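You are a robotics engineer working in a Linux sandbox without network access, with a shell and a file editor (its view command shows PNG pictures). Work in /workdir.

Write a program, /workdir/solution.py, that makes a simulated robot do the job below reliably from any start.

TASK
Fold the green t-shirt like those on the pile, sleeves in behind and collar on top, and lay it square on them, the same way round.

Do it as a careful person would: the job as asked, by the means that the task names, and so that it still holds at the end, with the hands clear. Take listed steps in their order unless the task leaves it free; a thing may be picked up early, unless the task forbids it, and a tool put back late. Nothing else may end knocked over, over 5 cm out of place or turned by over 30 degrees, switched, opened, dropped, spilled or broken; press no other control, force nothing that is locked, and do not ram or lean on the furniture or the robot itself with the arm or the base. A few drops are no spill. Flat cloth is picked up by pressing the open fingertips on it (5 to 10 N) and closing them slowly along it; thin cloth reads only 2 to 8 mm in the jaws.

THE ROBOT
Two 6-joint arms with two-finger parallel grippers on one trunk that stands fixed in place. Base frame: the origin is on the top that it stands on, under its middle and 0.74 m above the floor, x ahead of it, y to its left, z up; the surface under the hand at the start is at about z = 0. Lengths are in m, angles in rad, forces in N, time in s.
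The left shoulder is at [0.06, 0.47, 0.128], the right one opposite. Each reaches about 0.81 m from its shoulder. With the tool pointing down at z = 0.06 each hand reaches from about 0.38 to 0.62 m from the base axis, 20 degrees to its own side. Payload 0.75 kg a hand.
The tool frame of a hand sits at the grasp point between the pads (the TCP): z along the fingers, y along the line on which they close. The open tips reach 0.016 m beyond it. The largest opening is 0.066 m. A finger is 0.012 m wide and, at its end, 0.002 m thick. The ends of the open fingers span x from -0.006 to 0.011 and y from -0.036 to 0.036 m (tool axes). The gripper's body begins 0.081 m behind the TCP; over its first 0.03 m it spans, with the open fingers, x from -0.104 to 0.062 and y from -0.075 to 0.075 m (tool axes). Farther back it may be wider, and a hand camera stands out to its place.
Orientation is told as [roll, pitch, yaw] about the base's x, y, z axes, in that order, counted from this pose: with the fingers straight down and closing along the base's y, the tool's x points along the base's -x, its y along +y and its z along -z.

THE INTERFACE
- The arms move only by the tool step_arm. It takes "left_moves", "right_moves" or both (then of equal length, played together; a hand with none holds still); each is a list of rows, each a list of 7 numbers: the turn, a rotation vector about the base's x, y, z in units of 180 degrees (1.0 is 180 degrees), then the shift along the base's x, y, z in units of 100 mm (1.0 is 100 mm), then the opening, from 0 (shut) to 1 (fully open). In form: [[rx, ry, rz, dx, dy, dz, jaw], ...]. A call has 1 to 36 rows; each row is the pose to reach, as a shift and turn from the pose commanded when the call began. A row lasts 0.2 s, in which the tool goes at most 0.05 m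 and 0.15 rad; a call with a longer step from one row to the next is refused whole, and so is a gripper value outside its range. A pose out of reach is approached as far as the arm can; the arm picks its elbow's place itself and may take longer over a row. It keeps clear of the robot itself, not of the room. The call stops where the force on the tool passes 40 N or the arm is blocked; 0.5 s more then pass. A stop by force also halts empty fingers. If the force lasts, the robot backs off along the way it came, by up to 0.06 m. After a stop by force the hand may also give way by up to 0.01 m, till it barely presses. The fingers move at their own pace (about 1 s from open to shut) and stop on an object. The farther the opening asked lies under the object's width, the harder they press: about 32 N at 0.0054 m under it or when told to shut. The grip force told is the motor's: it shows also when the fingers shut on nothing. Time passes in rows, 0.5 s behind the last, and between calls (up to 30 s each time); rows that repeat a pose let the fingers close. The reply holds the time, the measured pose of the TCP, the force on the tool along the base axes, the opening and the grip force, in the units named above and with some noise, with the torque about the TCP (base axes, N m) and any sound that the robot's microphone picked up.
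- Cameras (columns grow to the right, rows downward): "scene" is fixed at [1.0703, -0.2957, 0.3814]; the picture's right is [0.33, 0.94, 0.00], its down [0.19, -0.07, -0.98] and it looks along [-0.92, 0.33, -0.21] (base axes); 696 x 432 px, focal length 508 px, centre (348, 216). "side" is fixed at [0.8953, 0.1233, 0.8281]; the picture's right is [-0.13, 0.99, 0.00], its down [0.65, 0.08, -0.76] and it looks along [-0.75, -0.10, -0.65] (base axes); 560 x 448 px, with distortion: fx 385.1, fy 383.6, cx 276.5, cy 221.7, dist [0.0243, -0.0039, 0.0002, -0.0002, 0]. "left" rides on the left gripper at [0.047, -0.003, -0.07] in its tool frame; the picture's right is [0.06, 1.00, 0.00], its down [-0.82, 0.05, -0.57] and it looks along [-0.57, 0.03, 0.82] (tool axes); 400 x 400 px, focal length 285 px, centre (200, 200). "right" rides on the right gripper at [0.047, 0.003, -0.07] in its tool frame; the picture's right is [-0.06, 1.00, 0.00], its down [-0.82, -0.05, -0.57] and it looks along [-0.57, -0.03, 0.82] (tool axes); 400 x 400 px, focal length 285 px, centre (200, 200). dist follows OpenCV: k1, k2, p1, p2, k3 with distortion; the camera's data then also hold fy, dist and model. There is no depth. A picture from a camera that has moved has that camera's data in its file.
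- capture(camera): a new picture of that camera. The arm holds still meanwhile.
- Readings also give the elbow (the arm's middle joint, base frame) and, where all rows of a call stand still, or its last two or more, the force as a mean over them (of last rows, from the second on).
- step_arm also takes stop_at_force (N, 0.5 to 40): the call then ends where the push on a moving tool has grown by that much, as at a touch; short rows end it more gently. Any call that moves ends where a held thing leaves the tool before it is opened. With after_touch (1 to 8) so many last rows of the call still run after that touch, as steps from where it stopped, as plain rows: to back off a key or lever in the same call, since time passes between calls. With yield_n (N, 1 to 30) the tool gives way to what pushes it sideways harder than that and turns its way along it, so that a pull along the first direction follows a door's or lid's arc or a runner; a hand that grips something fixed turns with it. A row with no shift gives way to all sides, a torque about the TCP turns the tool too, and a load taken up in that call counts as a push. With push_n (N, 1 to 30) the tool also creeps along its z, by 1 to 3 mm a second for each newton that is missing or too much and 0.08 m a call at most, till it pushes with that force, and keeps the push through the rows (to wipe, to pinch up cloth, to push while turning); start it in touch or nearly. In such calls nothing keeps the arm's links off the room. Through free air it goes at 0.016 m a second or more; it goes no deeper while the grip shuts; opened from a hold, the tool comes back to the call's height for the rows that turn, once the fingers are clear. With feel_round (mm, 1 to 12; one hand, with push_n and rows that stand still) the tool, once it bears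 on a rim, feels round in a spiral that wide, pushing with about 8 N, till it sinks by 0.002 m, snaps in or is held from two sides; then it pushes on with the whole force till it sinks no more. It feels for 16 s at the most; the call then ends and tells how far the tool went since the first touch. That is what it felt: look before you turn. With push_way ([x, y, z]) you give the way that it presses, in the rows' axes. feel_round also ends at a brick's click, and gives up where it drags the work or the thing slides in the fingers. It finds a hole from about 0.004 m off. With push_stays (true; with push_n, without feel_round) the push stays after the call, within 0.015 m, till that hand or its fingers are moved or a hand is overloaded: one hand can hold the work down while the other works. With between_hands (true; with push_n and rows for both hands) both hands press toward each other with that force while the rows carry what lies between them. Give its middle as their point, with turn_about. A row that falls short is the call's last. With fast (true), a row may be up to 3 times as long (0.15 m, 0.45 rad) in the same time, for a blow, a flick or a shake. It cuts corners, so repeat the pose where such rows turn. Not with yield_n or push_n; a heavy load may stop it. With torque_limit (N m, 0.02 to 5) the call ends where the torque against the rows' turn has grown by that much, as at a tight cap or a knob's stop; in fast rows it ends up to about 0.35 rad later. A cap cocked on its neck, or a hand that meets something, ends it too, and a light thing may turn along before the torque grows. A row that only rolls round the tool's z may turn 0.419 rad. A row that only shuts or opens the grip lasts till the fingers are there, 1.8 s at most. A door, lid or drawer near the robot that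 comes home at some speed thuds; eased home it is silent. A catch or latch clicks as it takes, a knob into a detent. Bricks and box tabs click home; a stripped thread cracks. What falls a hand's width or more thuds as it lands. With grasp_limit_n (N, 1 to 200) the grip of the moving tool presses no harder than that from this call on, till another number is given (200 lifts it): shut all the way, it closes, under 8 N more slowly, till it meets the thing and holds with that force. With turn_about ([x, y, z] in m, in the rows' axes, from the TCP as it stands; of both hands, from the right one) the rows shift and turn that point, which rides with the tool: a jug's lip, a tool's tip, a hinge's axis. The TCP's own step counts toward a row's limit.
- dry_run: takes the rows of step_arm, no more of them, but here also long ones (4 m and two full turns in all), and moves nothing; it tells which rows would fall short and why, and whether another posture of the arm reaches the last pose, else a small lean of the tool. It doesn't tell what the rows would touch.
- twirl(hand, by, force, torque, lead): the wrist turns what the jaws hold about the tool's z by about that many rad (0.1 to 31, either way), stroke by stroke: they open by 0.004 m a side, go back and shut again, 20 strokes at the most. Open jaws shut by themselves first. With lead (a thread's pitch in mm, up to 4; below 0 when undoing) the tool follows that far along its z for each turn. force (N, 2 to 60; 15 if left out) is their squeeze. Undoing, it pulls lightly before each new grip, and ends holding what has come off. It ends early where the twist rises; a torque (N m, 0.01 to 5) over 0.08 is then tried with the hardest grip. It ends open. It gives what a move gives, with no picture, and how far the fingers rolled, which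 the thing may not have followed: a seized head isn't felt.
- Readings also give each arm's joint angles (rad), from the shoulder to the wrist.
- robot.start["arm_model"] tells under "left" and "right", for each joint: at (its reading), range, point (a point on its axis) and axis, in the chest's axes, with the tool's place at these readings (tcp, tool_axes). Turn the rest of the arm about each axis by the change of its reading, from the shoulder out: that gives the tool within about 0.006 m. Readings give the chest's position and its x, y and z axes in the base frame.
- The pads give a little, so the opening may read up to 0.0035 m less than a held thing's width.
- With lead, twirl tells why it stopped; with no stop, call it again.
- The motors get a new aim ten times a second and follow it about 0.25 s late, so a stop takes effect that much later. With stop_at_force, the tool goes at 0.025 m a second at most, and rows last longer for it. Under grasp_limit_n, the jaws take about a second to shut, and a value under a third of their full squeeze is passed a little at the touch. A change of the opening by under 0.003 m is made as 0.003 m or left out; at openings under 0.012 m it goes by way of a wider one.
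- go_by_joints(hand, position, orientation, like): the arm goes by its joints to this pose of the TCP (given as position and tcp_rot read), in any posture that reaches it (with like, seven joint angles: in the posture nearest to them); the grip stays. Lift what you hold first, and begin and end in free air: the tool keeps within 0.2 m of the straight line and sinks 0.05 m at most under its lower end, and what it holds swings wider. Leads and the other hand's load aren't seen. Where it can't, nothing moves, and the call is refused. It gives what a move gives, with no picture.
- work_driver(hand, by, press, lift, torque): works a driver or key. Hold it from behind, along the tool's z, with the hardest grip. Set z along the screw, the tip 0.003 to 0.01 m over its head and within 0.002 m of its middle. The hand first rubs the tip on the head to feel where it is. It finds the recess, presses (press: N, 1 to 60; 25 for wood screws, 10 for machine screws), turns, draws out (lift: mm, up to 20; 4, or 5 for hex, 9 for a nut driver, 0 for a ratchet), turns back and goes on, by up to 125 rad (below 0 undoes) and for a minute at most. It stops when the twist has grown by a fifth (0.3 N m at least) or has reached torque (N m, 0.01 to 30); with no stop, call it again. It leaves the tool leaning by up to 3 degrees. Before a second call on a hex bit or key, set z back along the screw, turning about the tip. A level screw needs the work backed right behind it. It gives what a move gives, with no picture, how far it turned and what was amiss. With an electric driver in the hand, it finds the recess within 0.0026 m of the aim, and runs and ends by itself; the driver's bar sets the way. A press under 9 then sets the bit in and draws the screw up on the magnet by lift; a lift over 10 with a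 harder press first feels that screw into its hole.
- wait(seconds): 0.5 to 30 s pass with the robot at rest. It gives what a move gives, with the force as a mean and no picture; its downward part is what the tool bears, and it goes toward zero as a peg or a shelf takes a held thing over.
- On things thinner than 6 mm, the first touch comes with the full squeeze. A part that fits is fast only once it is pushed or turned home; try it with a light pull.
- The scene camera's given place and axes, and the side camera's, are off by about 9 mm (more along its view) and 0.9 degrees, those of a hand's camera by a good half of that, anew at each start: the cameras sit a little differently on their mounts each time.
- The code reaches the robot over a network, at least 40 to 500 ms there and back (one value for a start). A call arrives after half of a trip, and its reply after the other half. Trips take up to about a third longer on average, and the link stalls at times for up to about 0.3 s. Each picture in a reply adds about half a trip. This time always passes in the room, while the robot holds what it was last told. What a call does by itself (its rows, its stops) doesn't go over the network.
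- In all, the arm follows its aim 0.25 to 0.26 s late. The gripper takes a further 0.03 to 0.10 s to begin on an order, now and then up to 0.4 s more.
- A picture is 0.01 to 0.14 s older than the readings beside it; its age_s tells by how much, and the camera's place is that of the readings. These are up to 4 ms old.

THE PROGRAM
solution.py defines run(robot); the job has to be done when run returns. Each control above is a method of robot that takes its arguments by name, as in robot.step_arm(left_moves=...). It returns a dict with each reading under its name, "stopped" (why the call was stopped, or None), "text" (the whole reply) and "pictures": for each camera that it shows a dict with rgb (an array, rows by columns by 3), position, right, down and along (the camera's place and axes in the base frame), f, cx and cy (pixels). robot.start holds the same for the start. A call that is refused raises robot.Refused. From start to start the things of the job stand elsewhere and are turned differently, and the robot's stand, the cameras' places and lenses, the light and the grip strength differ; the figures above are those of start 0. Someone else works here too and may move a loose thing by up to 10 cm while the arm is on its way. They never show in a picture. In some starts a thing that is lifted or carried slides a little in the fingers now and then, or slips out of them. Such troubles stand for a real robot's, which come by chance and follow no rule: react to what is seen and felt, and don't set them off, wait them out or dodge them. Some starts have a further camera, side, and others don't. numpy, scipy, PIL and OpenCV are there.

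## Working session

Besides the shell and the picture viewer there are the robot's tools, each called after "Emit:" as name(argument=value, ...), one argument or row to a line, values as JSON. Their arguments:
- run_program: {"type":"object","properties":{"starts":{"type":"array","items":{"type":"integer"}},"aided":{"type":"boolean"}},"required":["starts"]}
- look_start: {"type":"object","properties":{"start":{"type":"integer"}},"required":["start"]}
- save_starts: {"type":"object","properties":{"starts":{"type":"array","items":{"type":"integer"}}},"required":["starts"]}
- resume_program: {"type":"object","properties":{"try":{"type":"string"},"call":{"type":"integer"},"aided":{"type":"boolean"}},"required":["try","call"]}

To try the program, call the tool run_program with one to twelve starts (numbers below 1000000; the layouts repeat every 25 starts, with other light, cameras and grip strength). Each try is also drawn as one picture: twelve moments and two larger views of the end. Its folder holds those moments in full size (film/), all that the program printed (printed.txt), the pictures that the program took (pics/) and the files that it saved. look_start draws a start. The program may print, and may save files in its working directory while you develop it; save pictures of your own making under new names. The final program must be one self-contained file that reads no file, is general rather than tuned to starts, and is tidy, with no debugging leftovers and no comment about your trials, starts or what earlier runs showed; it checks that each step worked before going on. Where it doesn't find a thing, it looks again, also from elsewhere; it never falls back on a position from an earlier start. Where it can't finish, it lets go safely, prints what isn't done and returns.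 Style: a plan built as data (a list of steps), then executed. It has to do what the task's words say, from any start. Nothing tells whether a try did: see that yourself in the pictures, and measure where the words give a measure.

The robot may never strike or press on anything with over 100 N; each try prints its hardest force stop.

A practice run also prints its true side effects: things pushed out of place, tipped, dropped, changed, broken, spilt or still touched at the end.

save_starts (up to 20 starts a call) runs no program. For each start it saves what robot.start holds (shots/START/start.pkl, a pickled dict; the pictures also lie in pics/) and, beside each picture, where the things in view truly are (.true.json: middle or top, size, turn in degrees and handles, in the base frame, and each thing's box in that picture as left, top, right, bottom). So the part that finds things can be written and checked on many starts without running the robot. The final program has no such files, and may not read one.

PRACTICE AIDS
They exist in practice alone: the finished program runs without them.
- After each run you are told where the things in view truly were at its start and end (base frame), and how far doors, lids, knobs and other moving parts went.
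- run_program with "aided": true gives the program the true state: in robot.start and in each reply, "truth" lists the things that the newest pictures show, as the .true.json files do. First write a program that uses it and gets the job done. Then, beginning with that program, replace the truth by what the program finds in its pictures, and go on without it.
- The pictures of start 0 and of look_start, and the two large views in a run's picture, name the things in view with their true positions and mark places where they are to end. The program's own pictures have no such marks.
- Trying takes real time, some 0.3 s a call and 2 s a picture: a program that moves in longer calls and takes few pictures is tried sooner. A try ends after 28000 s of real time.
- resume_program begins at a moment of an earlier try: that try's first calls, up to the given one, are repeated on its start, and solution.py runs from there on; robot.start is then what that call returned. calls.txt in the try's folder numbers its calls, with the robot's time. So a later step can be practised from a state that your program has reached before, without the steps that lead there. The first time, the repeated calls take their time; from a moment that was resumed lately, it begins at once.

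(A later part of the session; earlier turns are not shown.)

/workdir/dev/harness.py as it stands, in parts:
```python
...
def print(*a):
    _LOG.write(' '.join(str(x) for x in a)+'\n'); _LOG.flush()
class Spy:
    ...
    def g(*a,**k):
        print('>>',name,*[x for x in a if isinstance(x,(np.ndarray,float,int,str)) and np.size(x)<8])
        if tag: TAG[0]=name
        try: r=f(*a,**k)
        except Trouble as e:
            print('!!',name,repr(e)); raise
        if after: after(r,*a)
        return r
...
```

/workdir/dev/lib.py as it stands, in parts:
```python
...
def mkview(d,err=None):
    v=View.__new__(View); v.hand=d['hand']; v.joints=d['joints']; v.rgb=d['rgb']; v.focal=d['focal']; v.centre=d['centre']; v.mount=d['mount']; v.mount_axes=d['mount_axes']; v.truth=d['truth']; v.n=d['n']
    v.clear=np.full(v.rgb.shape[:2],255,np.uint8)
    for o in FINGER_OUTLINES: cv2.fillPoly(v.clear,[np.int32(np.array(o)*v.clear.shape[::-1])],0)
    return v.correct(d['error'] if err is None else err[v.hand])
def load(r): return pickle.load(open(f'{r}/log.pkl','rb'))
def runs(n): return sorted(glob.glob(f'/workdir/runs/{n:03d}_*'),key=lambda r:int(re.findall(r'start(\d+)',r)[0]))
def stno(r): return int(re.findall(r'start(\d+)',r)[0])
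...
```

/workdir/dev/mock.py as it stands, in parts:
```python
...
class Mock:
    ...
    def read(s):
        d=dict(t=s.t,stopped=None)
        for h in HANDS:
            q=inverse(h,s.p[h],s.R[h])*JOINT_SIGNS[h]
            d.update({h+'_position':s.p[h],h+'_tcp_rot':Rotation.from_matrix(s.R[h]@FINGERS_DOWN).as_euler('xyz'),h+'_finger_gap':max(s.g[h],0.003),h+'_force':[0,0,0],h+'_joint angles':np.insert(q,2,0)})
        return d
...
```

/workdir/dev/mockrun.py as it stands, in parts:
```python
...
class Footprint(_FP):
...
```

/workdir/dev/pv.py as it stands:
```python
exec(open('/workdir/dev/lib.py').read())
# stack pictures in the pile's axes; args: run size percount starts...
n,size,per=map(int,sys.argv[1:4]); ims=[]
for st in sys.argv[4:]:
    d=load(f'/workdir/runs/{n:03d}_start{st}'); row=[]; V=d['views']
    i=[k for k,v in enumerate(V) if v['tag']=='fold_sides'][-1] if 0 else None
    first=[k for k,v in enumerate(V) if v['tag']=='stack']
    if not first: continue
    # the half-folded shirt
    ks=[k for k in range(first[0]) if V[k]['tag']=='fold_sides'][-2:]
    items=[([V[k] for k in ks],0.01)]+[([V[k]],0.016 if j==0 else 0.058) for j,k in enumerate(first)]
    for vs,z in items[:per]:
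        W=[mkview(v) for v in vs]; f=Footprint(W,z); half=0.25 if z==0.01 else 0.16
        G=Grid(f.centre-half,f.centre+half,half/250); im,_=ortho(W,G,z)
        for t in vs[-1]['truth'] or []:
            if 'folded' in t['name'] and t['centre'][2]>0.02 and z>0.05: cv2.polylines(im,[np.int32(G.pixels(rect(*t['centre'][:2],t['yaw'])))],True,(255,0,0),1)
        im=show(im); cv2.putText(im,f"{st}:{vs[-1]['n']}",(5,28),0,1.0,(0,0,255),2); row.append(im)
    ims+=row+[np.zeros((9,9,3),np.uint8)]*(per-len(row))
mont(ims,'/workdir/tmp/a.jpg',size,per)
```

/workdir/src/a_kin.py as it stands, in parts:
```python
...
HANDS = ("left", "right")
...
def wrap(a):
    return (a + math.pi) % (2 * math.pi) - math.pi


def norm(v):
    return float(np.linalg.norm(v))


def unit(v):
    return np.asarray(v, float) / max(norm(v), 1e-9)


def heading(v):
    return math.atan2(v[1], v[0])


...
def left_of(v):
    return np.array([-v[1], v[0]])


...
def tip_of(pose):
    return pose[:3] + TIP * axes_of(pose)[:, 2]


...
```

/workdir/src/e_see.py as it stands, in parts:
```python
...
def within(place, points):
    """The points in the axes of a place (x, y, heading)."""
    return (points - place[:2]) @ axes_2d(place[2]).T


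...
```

View /workdir/tmp/a.jpg

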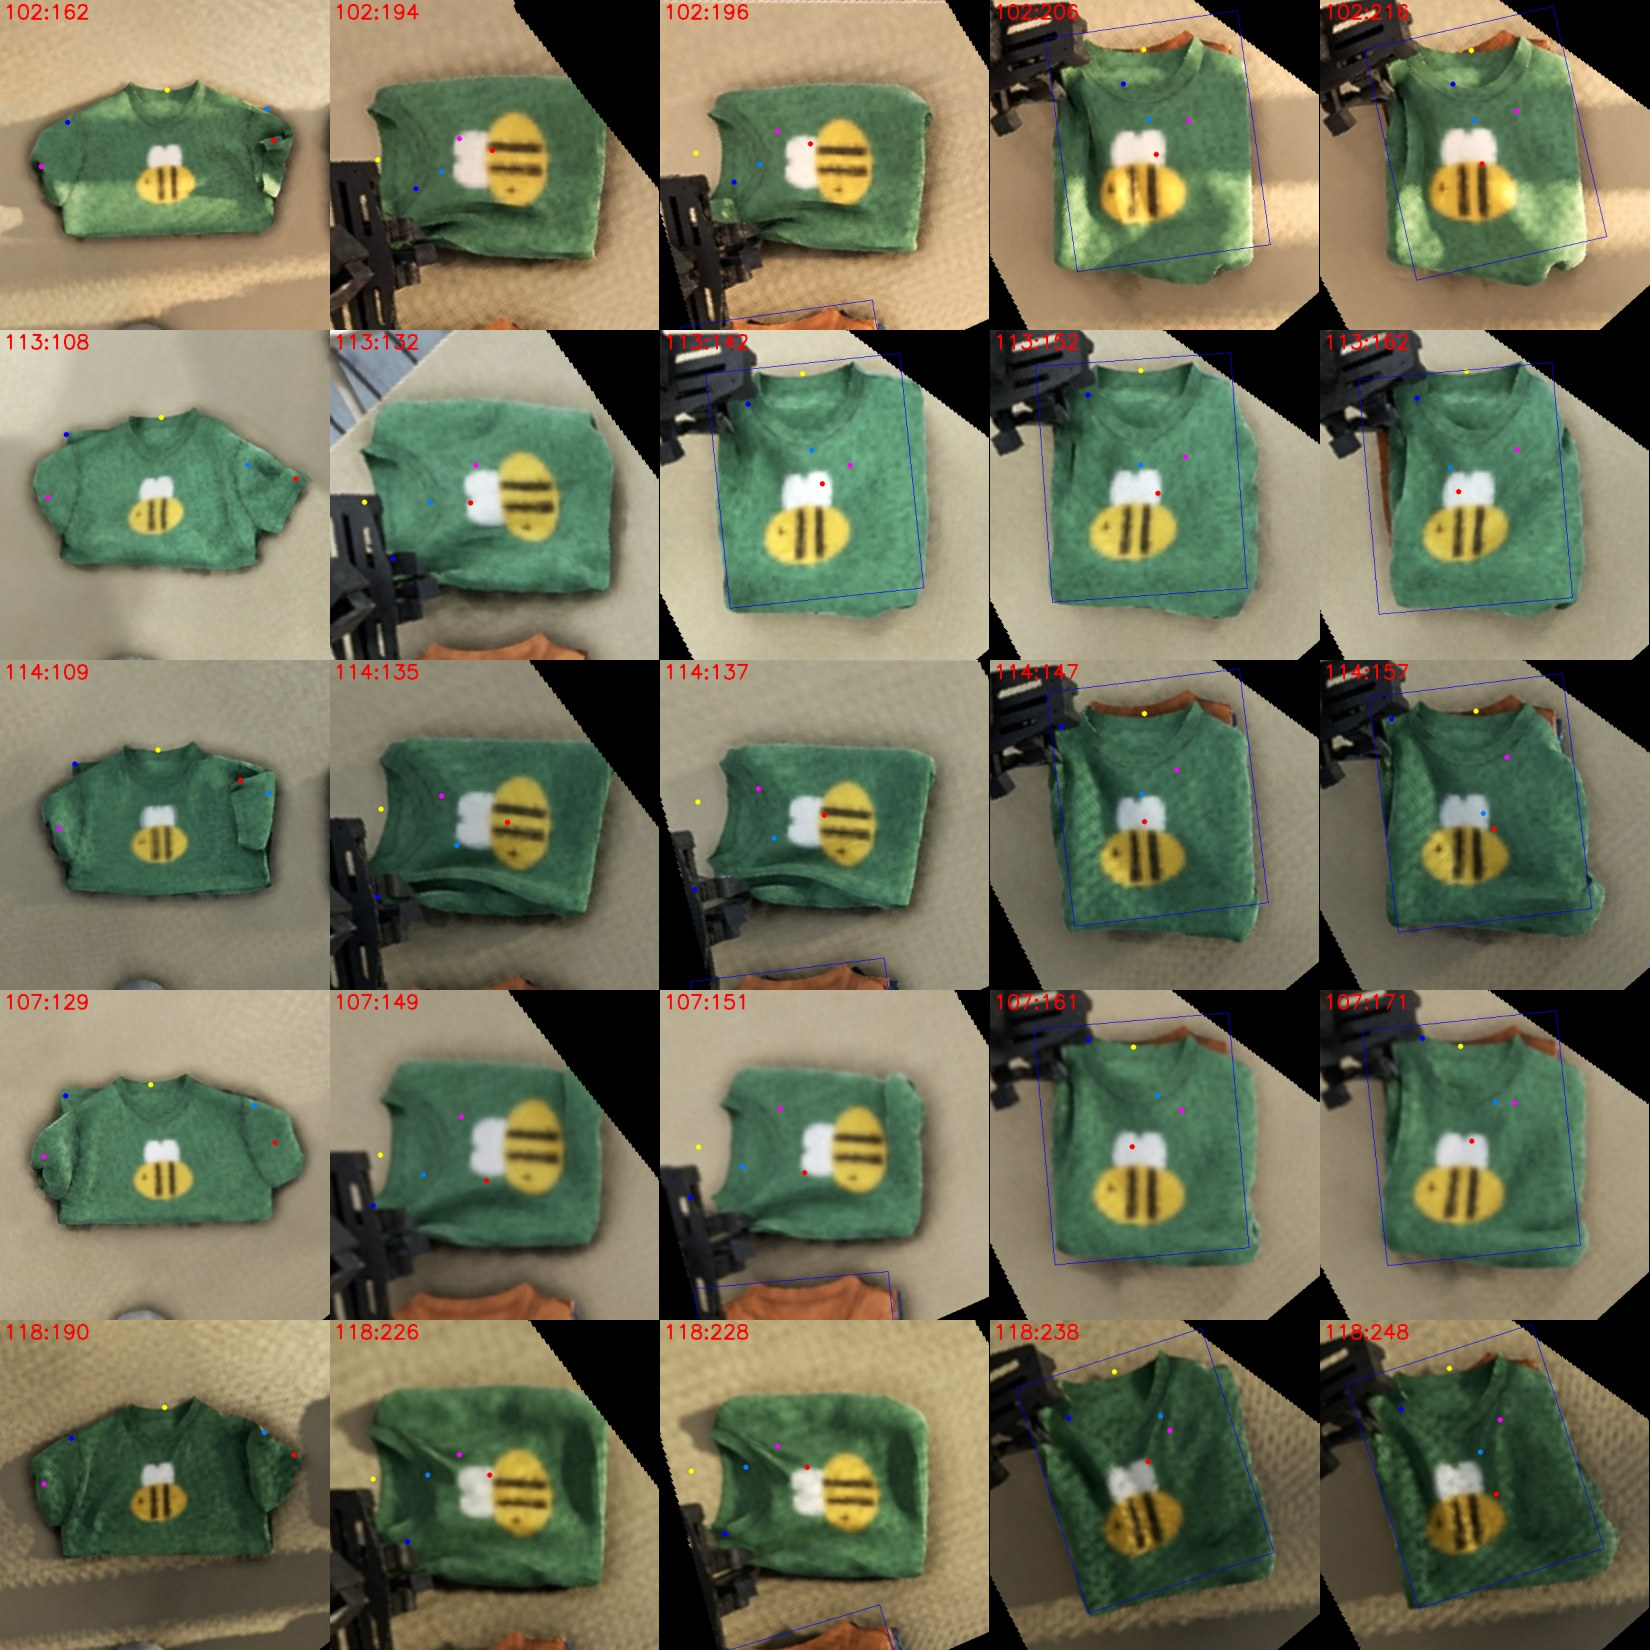

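```bash
cd /workdir; python dev/pv.py 26 330 5 100 104 103 109 111; cat > dev/t27.py <<'E'
exec(open('/workdir/dev/lib.py').read())
n=int(sys.argv[1])
for r in runs(n):
    d=load(r); V=d['views']; rec={e['n']:e for e in d['rec']}
    S=[v for v in V if v['tag']=='stack']
    log=open(r+'/log.txt').read(); m=re.findall(r'STACKERR.*pile \[(.*)\]',log)
    if not m: continue
    pile=np.array(m[0].split(),float); side=1 if abs(wrap(pile[2]))<1.5 else -1; count=0
    for v in S:
        t=[t for t in v['truth'] if 'green' in t['name']]; p=[t for t in v['truth'] if 'folded' in t['name'] and t['centre'][2]>0.02]
        if not t or t[0]['neck'][2]<0.03: continue
        count+=1
        if count>int(sys.argv[2]): break
        # last both-hand move before the look
        k=v['n']
        while not('aim' in rec[k] and len(rec[k]['aim'])==2): k-=1
        e=rec[k]; H=HANDS if side>0 else HANDS[::-1]; S_=np.array([1,side])
        tips=[np.r_[within(pile,tip_of(e['where'][h])[:2])*S_,tip_of(e['where'][h])[2]] for h in H]; aims=[within(pile,tip_of(e['aim'][h])[:2])*S_ for h in H]
        f=Footprint([mkview(v)],0.058); u,w=(within(pile,f.outline)*S_).T
        lo=[u[np.abs(w-a)<0.004].min() for a in np.arange(-0.06,0.07,0.01)]; sl=np.polyfit(np.arange(-0.06,0.07,0.01),lo,1)
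        tp=np.r_[p[0]['centre'][:2],math.radians(p[0]['yaw']+90)] if p else pile
        print(stno(r),side,'pile err',(within(pile,tp[:2])*S_*1000).round(0),'%.2f'%(side*wrap(tp[2]-pile[2])),'tips',(np.ravel(tips)*1000).round(0),'lag',(np.ravel(np.array(tips)[:,:2]-aims)*1000).round(0),'neck',(within(tp,np.array(t[0]['neck'][:2]))*S_*1000).round(0),'bee',(within(pile,f.emblem.mean(0))*S_*1000).round(0),'lower',(sl*[100,1000]).round(0),'top',t[0]['top_z'])
E
python dev/t27.py 26 2
```

```text
100 -1 pile err [ 1. 10.] -0.02 tips [  52.   73.   60. -111.   83.   53.] lag [-12. -11.   2.  -0.] neck [96. -2.] bee [-45.  15.] lower [  16. -143.] top 0.073
100 -1 pile err [ 1. 10.] -0.02 tips [  52.   73.   60. -111.   83.   53.] lag [-12. -11.   2.  -0.] neck [96. -2.] bee [-43.  14.] lower [  15. -146.] top 0.073
102 1 pile err [ 4. -6.] 0.02 tips [  61.   75.   53. -103.   80.   53.] lag [-2. -6.  1. -2.] neck [90.  0.] bee [-44.  16.] lower [  17. -127.] top 0.084
102 1 pile err [ 11. -10.] 0.11 tips [ 68.  70.  53. -90.  71.  57.] lag [-1. -5.  5. -4.] neck [91. -8.] bee [-35.  10.] lower [  21. -118.] top 0.08
103 -1 pile err [12. -3.] 0.01 tips [ 61.  75.  57. -94.  71.  53.] lag [-7. -6.  7. -9.] neck [97.  1.] bee [-53.  12.] lower [  15. -118.] top 0.071
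103 -1 pile err [12. -3.] 0.01 tips [ 62.  77.  59. -91.  83.  52.] lag [-7. -5.  5.  1.] neck [90. -1.] bee [-63.  34.] lower [  23. -127.] top 0.073
104 -1 pile err [5. 5.] 0.02 tips [ 78.  75.  58. -92.  69.  54.] lag [ -5.  -6.  10. -12.] neck [119.   6.] bee [-30.   1.] lower [  -2. -104.] top 0.077
104 -1 pile err [ 3. 14.] -0.01 tips [  64.   81.   61. -103.   89.   50.] lag [-6. -7.  3.  1.] neck [95.  1.] bee [-58.  29.] lower [  19. -134.] top 0.075
107 1 pile err [1. 4.] 0.01 tips [ 69.  75.  53. -99.  79.  53.] lag [-8. -6.  2. -2.] neck [89.  0.] bee [-53.  11.] lower [  15. -119.] top 0.083
107 1 pile err [1. 5.] 0.02 tips [ 70.  75.  54. -91.  77.  55.] lag [-9. -6.  2. -4.] neck [90.  2.] bee [-53.  21.] lower [  18. -120.] top 0.08
109 -1 pile err [ 2. -1.] 0.02 tips [ 84.  79.  51. -98.  75.  48.] lag [ 2. -2.  7. -6.] neck [107.  -2.] bee [-37.   6.] lower [  11. -117.] top 0.074
109 -1 pile err [ 0. -0.] -0.00 tips [   8. -153.  478.  -51.  141.  468.] lag [-1.  5. -5. -6.] neck [108.  -3.] bee [-36.   3.] lower [  11. -117.] top 0.074
111 -1 pile err [3. 4.] -0.01 tips [ 84.  77.  57. -95.  77.  50.] lag [-2. -4.  8. -3.] neck [112.  19.] bee [-33.  19.] lower [  -2. -105.] top 0.072
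111 -1 pile err [3. 4.] -0.01 tips [  75.   75.   57. -101.   81.   51.] lag [-4. -5.  4.  1.] neck [98. 15.] bee [-51.  36.] lower [  11. -120.] top 0.073
113 1 pile err [4. 4.] 0.00 tips [  65.   77.   53. -105.   80.   51.] lag [-7. -4.  1. -2.] neck [105.   1.] bee [-47.  16.] lower [  11. -125.] top 0.077
113 1 pile err [5. 8.] -0.03 tips [  69.   72.   54. -100.   75.   57.] lag [-7. -6.  2. -3.] neck [104.  -6.] bee [-46.  21.] lower [  21. -125.] top 0.076
114 1 pile err [ 4. -5.] -0.00 tips [  55.   77.   52. -104.   80.   52.] lag [-6. -4. -1. -1.] neck [83.  2.] bee [-52.  17.] lower [  22. -128.] top 0.075
114 1 pile err [ 6. -4.] -0.00 tips [ 67.  71.  52. -90.  75.  56.] lag [-8. -8.  3. -4.] neck [89. -7.] bee [-44.  18.] lower [  22. -117.] top 0.077
115 1 pile err [ 9. -5.] -0.02 tips [  57.   80.   55. -103.   78.   53.] lag [-7. -1. -1. -3.] neck [91.  3.] bee [-45.  10.] lower [  15. -121.] top 0.081
115 1 pile err [ 8. -1.] -0.06 tips [ 59.  78.  55. -98.  76.  57.] lag [-8. -1. -4. -4.] neck [88. -3.] bee [-48.  18.] lower [   7. -114.] top 0.087
118 1 pile err [ 6. -2.] -0.00 tips [  65.   76.   56. -105.   78.   53.] lag [-4. -4.  1. -2.] neck [101.  -1.] bee [-43.  16.] lower [  12. -119.] top 0.077
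118 1 pile err [ 6. -2.] -0.00 tips [  69.   74.   56. -100.   76.   54.] lag [-6. -6.  2. -4.] neck [98. -6.] bee [-45.  26.] lower [  17. -119.] top 0.08
```

View /workdir/tmp/a.jpg

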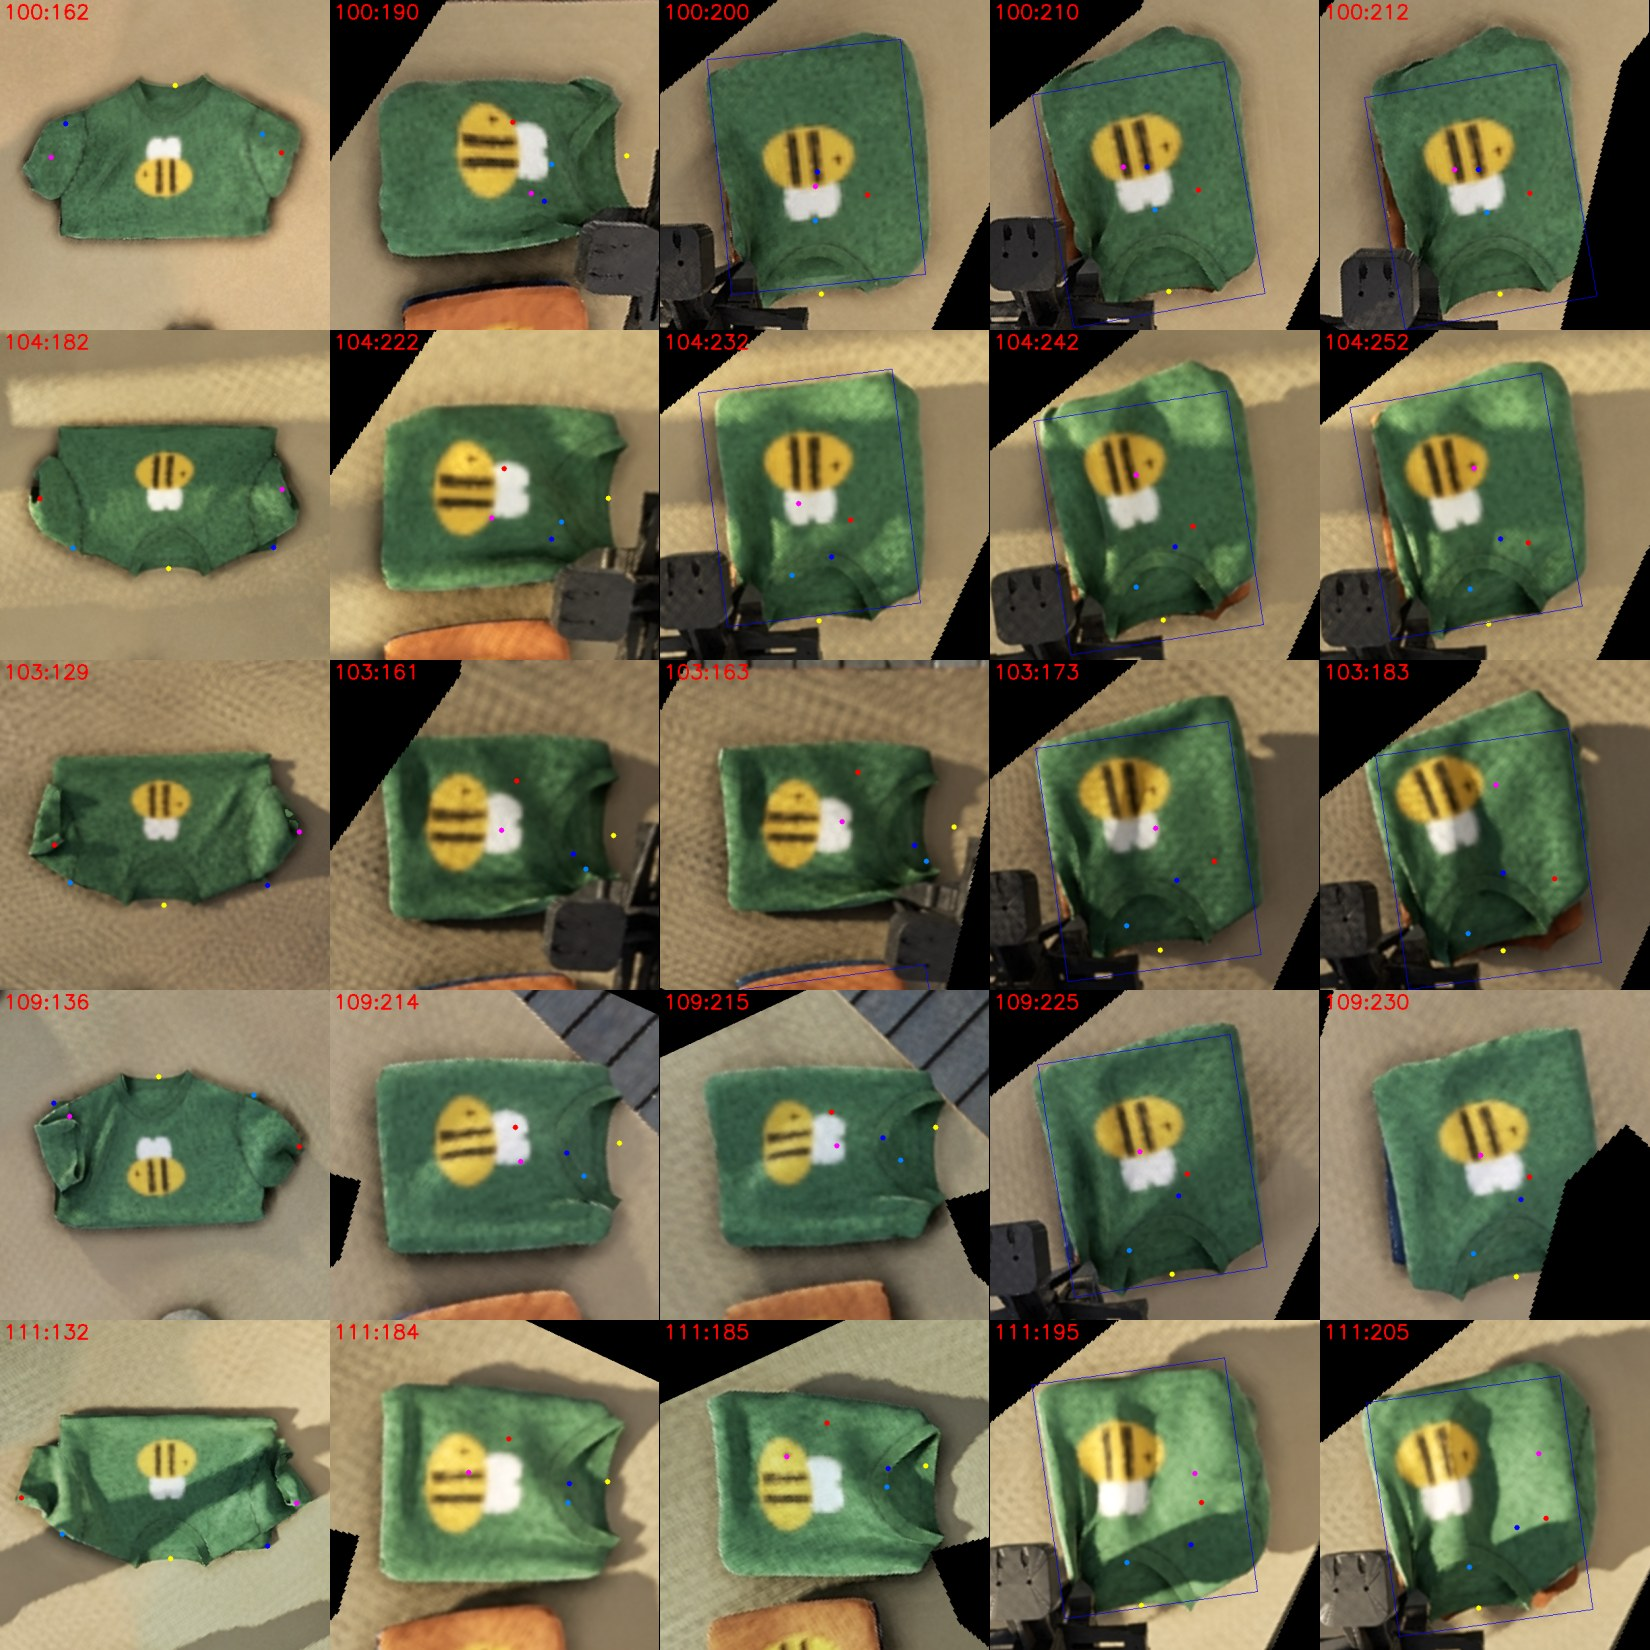

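```bash
cd /workdir; cat > dev/t28.py <<'E'
exec(open('/workdir/dev/lib.py').read())
n=int(sys.argv[1]); T=[]
def lower(f,place,S_):
    u,w=(within(place,f.outline)*S_).T; A=np.arange(-0.06,0.065,0.01)
    return np.polyfit(A,[u[np.abs(w-a)<0.004].min() for a in A],1)
for r in runs(n):
    d=load(r); V=d['views']; rec={e['n']:e for e in d['rec']}
    log=open(r+'/log.txt').read(); m=re.findall(r'STACKERR.*pile \[(.*)\]',log)
    if not m: continue
    pile=np.array(m[0].split(),float); side=1 if abs(wrap(pile[2]))<1.5 else -1; S_=np.array([1,side]); H=HANDS if side>0 else HANDS[::-1]
    S=[v for v in V if v['tag']=='stack']
    pinches=[e for e in d['rec'] if 'push_n' in e['args'] and e['n']>S[0]['n']][:int(sys.argv[2])]
    last=0
    for k,e in enumerate(pinches):
        before=[mkview(v) for v in S if last<v['n']<e['n']]; last=e['n']
        after=[mkview(v) for v in S if v['n']>e['n']][:1]
        if not before or not after: break
        f=Footprint(before,0.058 if k else 0.016); g=Footprint(after,0.058)
        a,b=[tip_of(e['where'][h])[:2] for h in H]
        place=np.r_[(a+b)/2-side*0.08*left_of(unit(a-b)),heading(a-b)]
        sl=lower(f,place,S_); bee=within(place,f.emblem.mean(0))*S_; ub=within(place,b)[0]
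        u,w=(within(place,f.outline)*S_).T; edge=w[np.abs(u-ub)<0.006].max()-0.08
        s2=lower(g,pile,S_); bee2=within(pile,g.emblem.mean(0))*S_
        print(stno(r),side,k,'before: slope %.2f bee-to-line %.0f edge %.0f hold %.0f width %.0f'%(sl[0],(0.08-bee[1])*1000,edge*1000,(ub-sl[1]-sl[0]*0.08)*1000,norm(a-b)*1000),'| after: slope %.2f bee %.0f lower %.0f'%(s2[0],bee2[1]*1000,s2[1]*1000))
        T.append((k,sl[0],s2[0],0.08-bee[1],bee2[1]))
T=np.array(T)
for k in (0,1):
    t=T[T[:,0]==k]; print(k,'slope diff',(t[:,2]-t[:,1]).mean(),(t[:,2]-t[:,1]).std(),t[:,2].std(),'bee',(t[:,3]+t[:,4]).mean(),(t[:,3]+t[:,4]).std(),t[:,4].std())
E
python dev/t28.py 26 2
```

```text
100 -1 0 before: slope -0.09 bee-to-line 80 edge 15 hold 15 width 188 | after: slope 0.09 bee 2 lower -111
100 -1 1 before: slope 0.06 bee-to-line 72 edge 15 hold 22 width 165 | after: slope 0.16 bee 15 lower -143
102 1 0 before: slope 0.07 bee-to-line 78 edge 14 hold 14 width 155 | after: slope 0.17 bee 16 lower -127
102 1 1 before: slope 0.14 bee-to-line 73 edge 10 hold 15 width 152 | after: slope 0.21 bee 10 lower -118
103 -1 0 before: slope 0.05 bee-to-line 78 edge 12 hold 10 width 158 | after: slope 0.15 bee 12 lower -118
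103 -1 1 before: slope 0.17 bee-to-line 64 edge 15 hold 15 width 152 | after: slope 0.23 bee 34 lower -127
104 -1 0 before: slope -0.08 bee-to-line 82 edge 12 hold 16 width 173 | after: slope -0.02 bee 1 lower -104
104 -1 1 before: slope 0.03 bee-to-line 69 edge 16 hold 19 width 164 | after: slope 0.19 bee 29 lower -134
107 1 0 before: slope -0.00 bee-to-line 79 edge 14 hold 17 width 166 | after: slope 0.15 bee 11 lower -119
107 1 1 before: slope 0.12 bee-to-line 70 edge 12 hold 16 width 160 | after: slope 0.18 bee 21 lower -120
109 -1 0 before: slope 0.05 bee-to-line 90 edge 14 hold 11 width 175 | after: slope 0.11 bee 6 lower -117
111 -1 0 before: slope -0.06 bee-to-line 75 edge 13 hold 16 width 177 | after: slope -0.02 bee 19 lower -105
111 -1 1 before: slope -0.02 bee-to-line 60 edge 17 hold 19 width 171 | after: slope 0.11 bee 36 lower -120
113 1 0 before: slope -0.03 bee-to-line 75 edge 15 hold 15 width 166 | after: slope 0.11 bee 16 lower -125
113 1 1 before: slope 0.10 bee-to-line 68 edge 14 hold 16 width 167 | after: slope 0.21 bee 21 lower -125
114 1 0 before: slope 0.14 bee-to-line 75 edge 11 hold 13 width 153 | after: slope 0.22 bee 17 lower -128
114 1 1 before: slope 0.18 bee-to-line 65 edge 14 hold 10 width 156 | after: slope 0.22 bee 18 lower -117
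115 1 0 before: slope 0.06 bee-to-line 79 edge 13 hold 16 width 154 | after: slope 0.15 bee 10 lower -121
115 1 1 before: slope 0.16 bee-to-line 72 edge 15 hold 20 width 150 | after: slope 0.07 bee 18 lower -114
118 1 0 before: slope 0.01 bee-to-line 70 edge 15 hold 15 width 164 | after: slope 0.12 bee 16 lower -119
118 1 1 before: slope 0.10 bee-to-line 63 edge 14 hold 11 width 165 | after: slope 0.17 bee 26 lower -119
0 slope diff 0.10253790075292207 0.03998090017355949 0.07182151716592347 bee 0.08971775752228874 0.004321959548967985 0.005984507880389971
1 slope diff 0.07176822683915549 0.06215061208324023 0.04703588455191246 bee 0.09045374686829985 0.004981104280593938 0.007746519828442844
```

```bash
cd /workdir && ls src dev && wc -l src/*.py && cat src/i_fold.py
```

```text
dev:
base.py
brief.sh
c1.py
cal1.py
cal2.py
cal3.py
common.py
e1.py
e2.py
e3.py
e4.py
e5.py
e6.py
e7.py
e8.py
err.py
harness.py
kin.py
lib.py
mk.sh
mock.py
mock2.py
mockrun.py
mont.py
pics.py
pv.py
r1.py
r2.py
r3.py
r4.py
r5.py
r6.py
r7.py
res.py
rv.py
sheet.py
surv.py
surv2.py
sv.py
t1.py
t10.py
t11.py
t12.py
t13.py
t14.py
t15.py
t16.py
t17.py
t18.py
t19.py
t2.py
t20.py
t21.py
t22.py
t23.py
t24.py
t25.py
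t26.py
t27.py
t28.py
t3.py
t4.py
t5.py
t6.py
t7.py
t8.py
t9.py
v1.py

src:
a_kin.py
b_cam.py
c_rig.py
d_setup.py
e_see.py
f_hands.py
g_pile.py
h_unfold.py
i_fold.py
j_plan.py
  202 src/a_kin.py
  135 src/b_cam.py
  108 src/c_rig.py
   32 src/d_setup.py
  176 src/e_see.py
  176 src/f_hands.py
  137 src/g_pile.py
  143 src/h_unfold.py
  167 src/i_fold.py
  140 src/j_plan.py
 1416 total


# ------------------------------------------------------- folding and stacking
# Both folds are made in the air: the shirt hangs from the two ends of a crease, and is laid down so that what is
# beyond the crease comes to lie behind the front. First the lower half goes behind, then both sides with the sleeves.
# From then on one hand keeps hold of the loose layers at the collar end, until the shirt lies well on the pile; the
# other, on the pile's side, lets go of the lower end to push and to look.

HALF_LENGTH, SIDE_CREASE = 0.22, 0.095
EDGE_HOLD, FOLD_HOLD, SHOULDER_HOLD = 0.012, 0.014, 0.028
PARKING, MEETING, MEETING_SLACK = np.array([0.592, 0.0]), np.array([0.33, 0.0, 0.3]), np.array([0.015, 0.015, 0.22])
# Tracks of the fingertips: how far toward the held crease from the middle of where the shirt is to lie, how high
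# over it, and how much the fingers lean back. The side fold goes out to lay the far side down, and returns over it.
HALF_TRACK = np.array([(-0.14, 0.285, 0.0), (-0.14, 0.225, 0.0), (-0.02, 0.11, 0.1), (0.07, 0.03, 0.4),
                       (0.108, 0.016, 0.4)])
SIDE_TRACK = np.array([(0.036, 0.365, 0.3), (0.036, 0.335, 0.3), (-0.094, 0.195, 0.6), (-0.129, 0.185, 0.7),
                       (-0.03, 0.11, 0.35), (0.051, 0.03, 0.3), (0.081, 0.02, 0.3)])
# How far off the pile's edges the shirt may lie after the first lay, the second and so on; and at the very end.
STACK_SLACKS, FINAL_SLACK = (0.013, 0.015, 0.017, 0.019, 0.02, 0.021, 0.022), 0.022


def pinch_crease(rig, spots, level, gap, stations):
    """Pinch the ends of a crease with the free hands, closing across it, with room in the wrists to take it to each
    station: a place, and the way from the right hand to the left one there. Hands that are close lean toward each
    other to keep their bodies apart; more so where they face each other with their bulky sides."""
    span, yaws = spots["left"] - spots["right"], {}
    spins = np.unwrap([heading(span)] + [heading(line) for _, line in stations]) - heading(span)
    for hand in HANDS:
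        outs = np.array([outward(hand, place) for place in [spots[hand]] + [place for place, _ in stations]])
        yaws[hand] = outs[0] + wrap(heading(SIDE[hand] * span) - outs[0])
        if np.abs(yaws[hand] + spins - outs).max() > 2.75:
            yaws[hand] = outs[0] + wrap(heading(-SIDE[hand] * span) - outs[0])
        if hand not in free_hands(rig):
            yaws[hand] = rig.aim[hand][YAW]
    inward = {hand: SIDE[hand] * towards(yaws[hand]) @ span < 0 for hand in HANDS}
    slants = {hand: (norm(span) < 0.22) * (0.15 + 0.2 * inward[hand] + 0.12 * all(inward.values())) for hand in HANDS}
    poses = {}
    for hand in free_hands(rig):
        away, tip = towards(outward(hand, spots[hand])), at(spots[hand], level + 0.004)
        options = ((fingertips(tip, tilt * away - slant * SIDE[hand] * unit(span), yaws[hand], gap), slant)
                   for tilt in (0.0, 0.12, 0.24, 0.36)
                   for slant in slants[hand] + np.array([0, -0.05, 0.1, -0.1, 0.2, 0.3]))
        poses[hand], slants[hand] = next((option for option in options if reachable(hand, option[0])), (None, 0.0))
    pinch(rig, poses)
    return Bar(rig, stations[0][1], slants=slants.values())


def lay_crease(bar, level, middle, way, track):
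    """Hoist the cloth, turn it in the air and lay it down about this middle, with the held crease on `way`'s side."""
    stops = [(middle + along * way, level + z, 1.0, -lean * way) for along, z, lean in track]
    start, top = stops[0][:2]
    lift = [(bar.middle, bar.rig.aim["left"][Z] + 0.05, 0.0)]
    if abs(bar.spin) > 0.5:
        lift += [(bar.middle + share * (start - bar.middle), top, share) for share in (0.0, 0.33, 0.67)]
    bar.width += 0.012
    bar.go(lift + stops[:1], STEADY)
    bar.go(stops[1:], [STEADY] * (len(stops) - 4) + [GENTLE] * 3)


def fold_in_half(job):
    """Take the side seams at mid-height, and lay the shirt down on its own lower half."""
    layout = flat_layout(job.shirt())
    job.demand(layout.is_open(), "the shirt no longer lies flat", 0)
    job.facing = ALONG_X * np.sign(layout.up[0])
    spots = {layout.hand(side): layout.point(-HALF_LENGTH, side * (layout.edge(side, -HALF_LENGTH) - EDGE_HOLD))
             for side in (1, -1)}
    middle = np.array([0.315, 0.0]) - 0.04 * job.side * left_of(job.facing)
    lay_crease(pinch_crease(job.rig, spots, 0.0, 0.04, [(middle, ALONG_Y)]), 0.0, middle, -job.facing, HALF_TRACK)
    let_go(job.rig, {hand: -0.035 * job.facing for hand in HANDS}, 0.035)


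def roles(job):
    """The hand for the collar end, and the one for the lower end."""
    return HANDS if job.side > 0 else HANDS[::-1]


def take_side_crease(job, layout, level, stations):
    """Pinch the ends of the crease that has one side and its sleeve beyond it."""
    rig, side = job.rig, job.side
    inner = side * min(SIDE_CREASE, layout.edge(side, -layout.length / 2) - 0.025)
    ends = layout.top(inner) - SHOULDER_HOLD, layout.bottom(inner) + FOLD_HOLD
    spots = {hand: layout.point(u, side * min(SIDE_CREASE, layout.edge(side, u) - EDGE_HOLD))
             if hand in free_hands(rig) else tip_of(rig.where(hand))[:2] for hand, u in zip(roles(job), ends)}
    return pinch_crease(rig, spots, level, 0.048, stations)


def lay_folded(job, bar, middle, level, track):
    """Lay the shirt down from its side crease with both sides behind it, and free the hand at its lower end."""
    job.facing, way = job.side * bar.line, left_of(bar.line)
    lay_crease(bar, level, middle + (FOLD_HOLD + (bar.width - job.length) / 2) * job.facing, way, track)
    let_go(job.rig, {roles(job)[1]: 0.035 * way}, 0.035)


def fold_sides(job):
    """Fold the sides and sleeves behind, and put the shirt down beyond where the pile is to come."""
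    layout = half_layout(job.shirt(0.01), job.facing)
    job.demand(layout.shirt.emblem_area > 0.001, "the shirt's front is not on top", 0)
    job.demand(abs(layout.length - 2 * PILE_HALF[0]) < 0.022, "the shirt is not folded at the right length", 3)
    job.demand(min(layout.edge(side, 0.03 - layout.length) for side in (1, -1)) > 0.13, "a side is rolled in", 3)
    job.length = layout.length
    bar = take_side_crease(job, layout, 0.0, [(PARKING, ALONG_Y), (MEETING[:2], ALONG_X)])
    lay_folded(job, bar, PARKING, 0.0, np.maximum(SIDE_TRACK, (-0.113, 0.0, 0.0)))


def fetch_pile(job):
    """Slide the pile to the middle between the arms, where both hands reach over it."""
    follow_pile(job, job.pile)
    if not job.pile_moved:
        job.pile_home = job.pile
    parked = PARKING + np.array(list(itertools.product((-0.115, -0.05, 0.02, 0.09), np.linspace(-0.14, 0.14, 15))))
    goal = MEETING + (0.0, 0.0, math.pi * (job.side < 0))
    slide_pile(job, goal, MEETING_SLACK, np.vstack([FIXTURES, parked]))


def see_parcel(job):
    """The axes of the folded shirt, where it is parked or on the pile."""
    xy, level = (job.pile[:2], PILE_HEIGHT) if job.stacked else (PARKING - (0.05, 0.0), 0.0)
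    views = survey(job.rig) if len(free_hands(job.rig)) > 1 else [overlook(job.rig, xy)]
    return parcel_layout(search(job.rig, views, level + 0.016), job.facing)


def stack_errors(job, layout):
    """How far the shirt reaches beyond the pile's edges: rows for the collar end, the lower end, the side of the held
    crease and the other side; each near both of its corners, but for the one that a holding hand hides."""
    u, v = within(job.pile, layout.shirt.outline).T * [[1], [job.side]]
    ends = [[(sign * u[np.abs(v - v.mean() - spot) < 0.008]).max(initial=0.0) - PILE_HALF[0] for spot in (0.05, -0.05)]
            for sign in (1, -1)]
    sides = [[(sign * v[np.abs(u - u.mean() - spot) < 0.008]).max(initial=0.0) - PILE_HALF[1] for spot in (0.07, -0.07)]
             for sign in (1, -1)]
    if len(free_hands(job.rig)) < 2:
        ends[0][0], sides[0][0] = ends[0][1], sides[0][1]
    return np.array(ends + sides)


def lies_square(job, layout, slack):
    """Whether edges and size are the pile's, the print is in the middle and nothing sticks out."""
    errors, (u, v) = stack_errors(job, layout), within(job.pile, layout.shirt.emblem.mean(0))
    sizes = errors.reshape(2, 4).sum(1) / 2
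    beyond = (np.abs(within(job.pile, layout.shirt.outline)) - PILE_HALF).max()
    return max(np.abs(errors).max(), np.abs(sizes).max() - 0.003, abs(v), beyond - 0.003) < slack and u < 0


def stack(job):
    """Lay the shirt on the pile, and lay it anew, allowing for how it came to lie, until it lies square."""
    up = towards(job.pile[2])
    middle, track, layout = job.pile[:2].copy(), SIDE_TRACK.copy(), see_parcel(job)
    for slack in STACK_SLACKS:
        job.check_time()
        free = free_hands(job.rig)
        try:
            bar = take_side_crease(job, layout, PILE_HEIGHT * job.stacked, [(job.pile[:2], job.side * up)])
        except Miss:
            let_go(job.rig, {hand: np.zeros(2) for hand in free})
            layout = see_parcel(job)
            continue
        lay_folded(job, bar, middle, PILE_HEIGHT, track)
        job.stacked = True
        layout = see_parcel(job)
        collar, lower, held, far = np.clip(stack_errors(job, layout).mean(1), -0.02, 0.02)
        middle -= 0.3 * (collar - lower) * up
        track[:, 0] += 0.6 * np.r_[[2 * far + held] * 4, [-held] * 3]
        if lies_square(job, layout, slack):
            let_go(job.rig, {roles(job)[0]: 0.035 * job.side * left_of(up)}, 0.035)
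            layout = see_parcel(job)
            if lies_square(job, layout, FINAL_SLACK):
                return
    raise Trouble("the shirt does not lie square on the pile")
```

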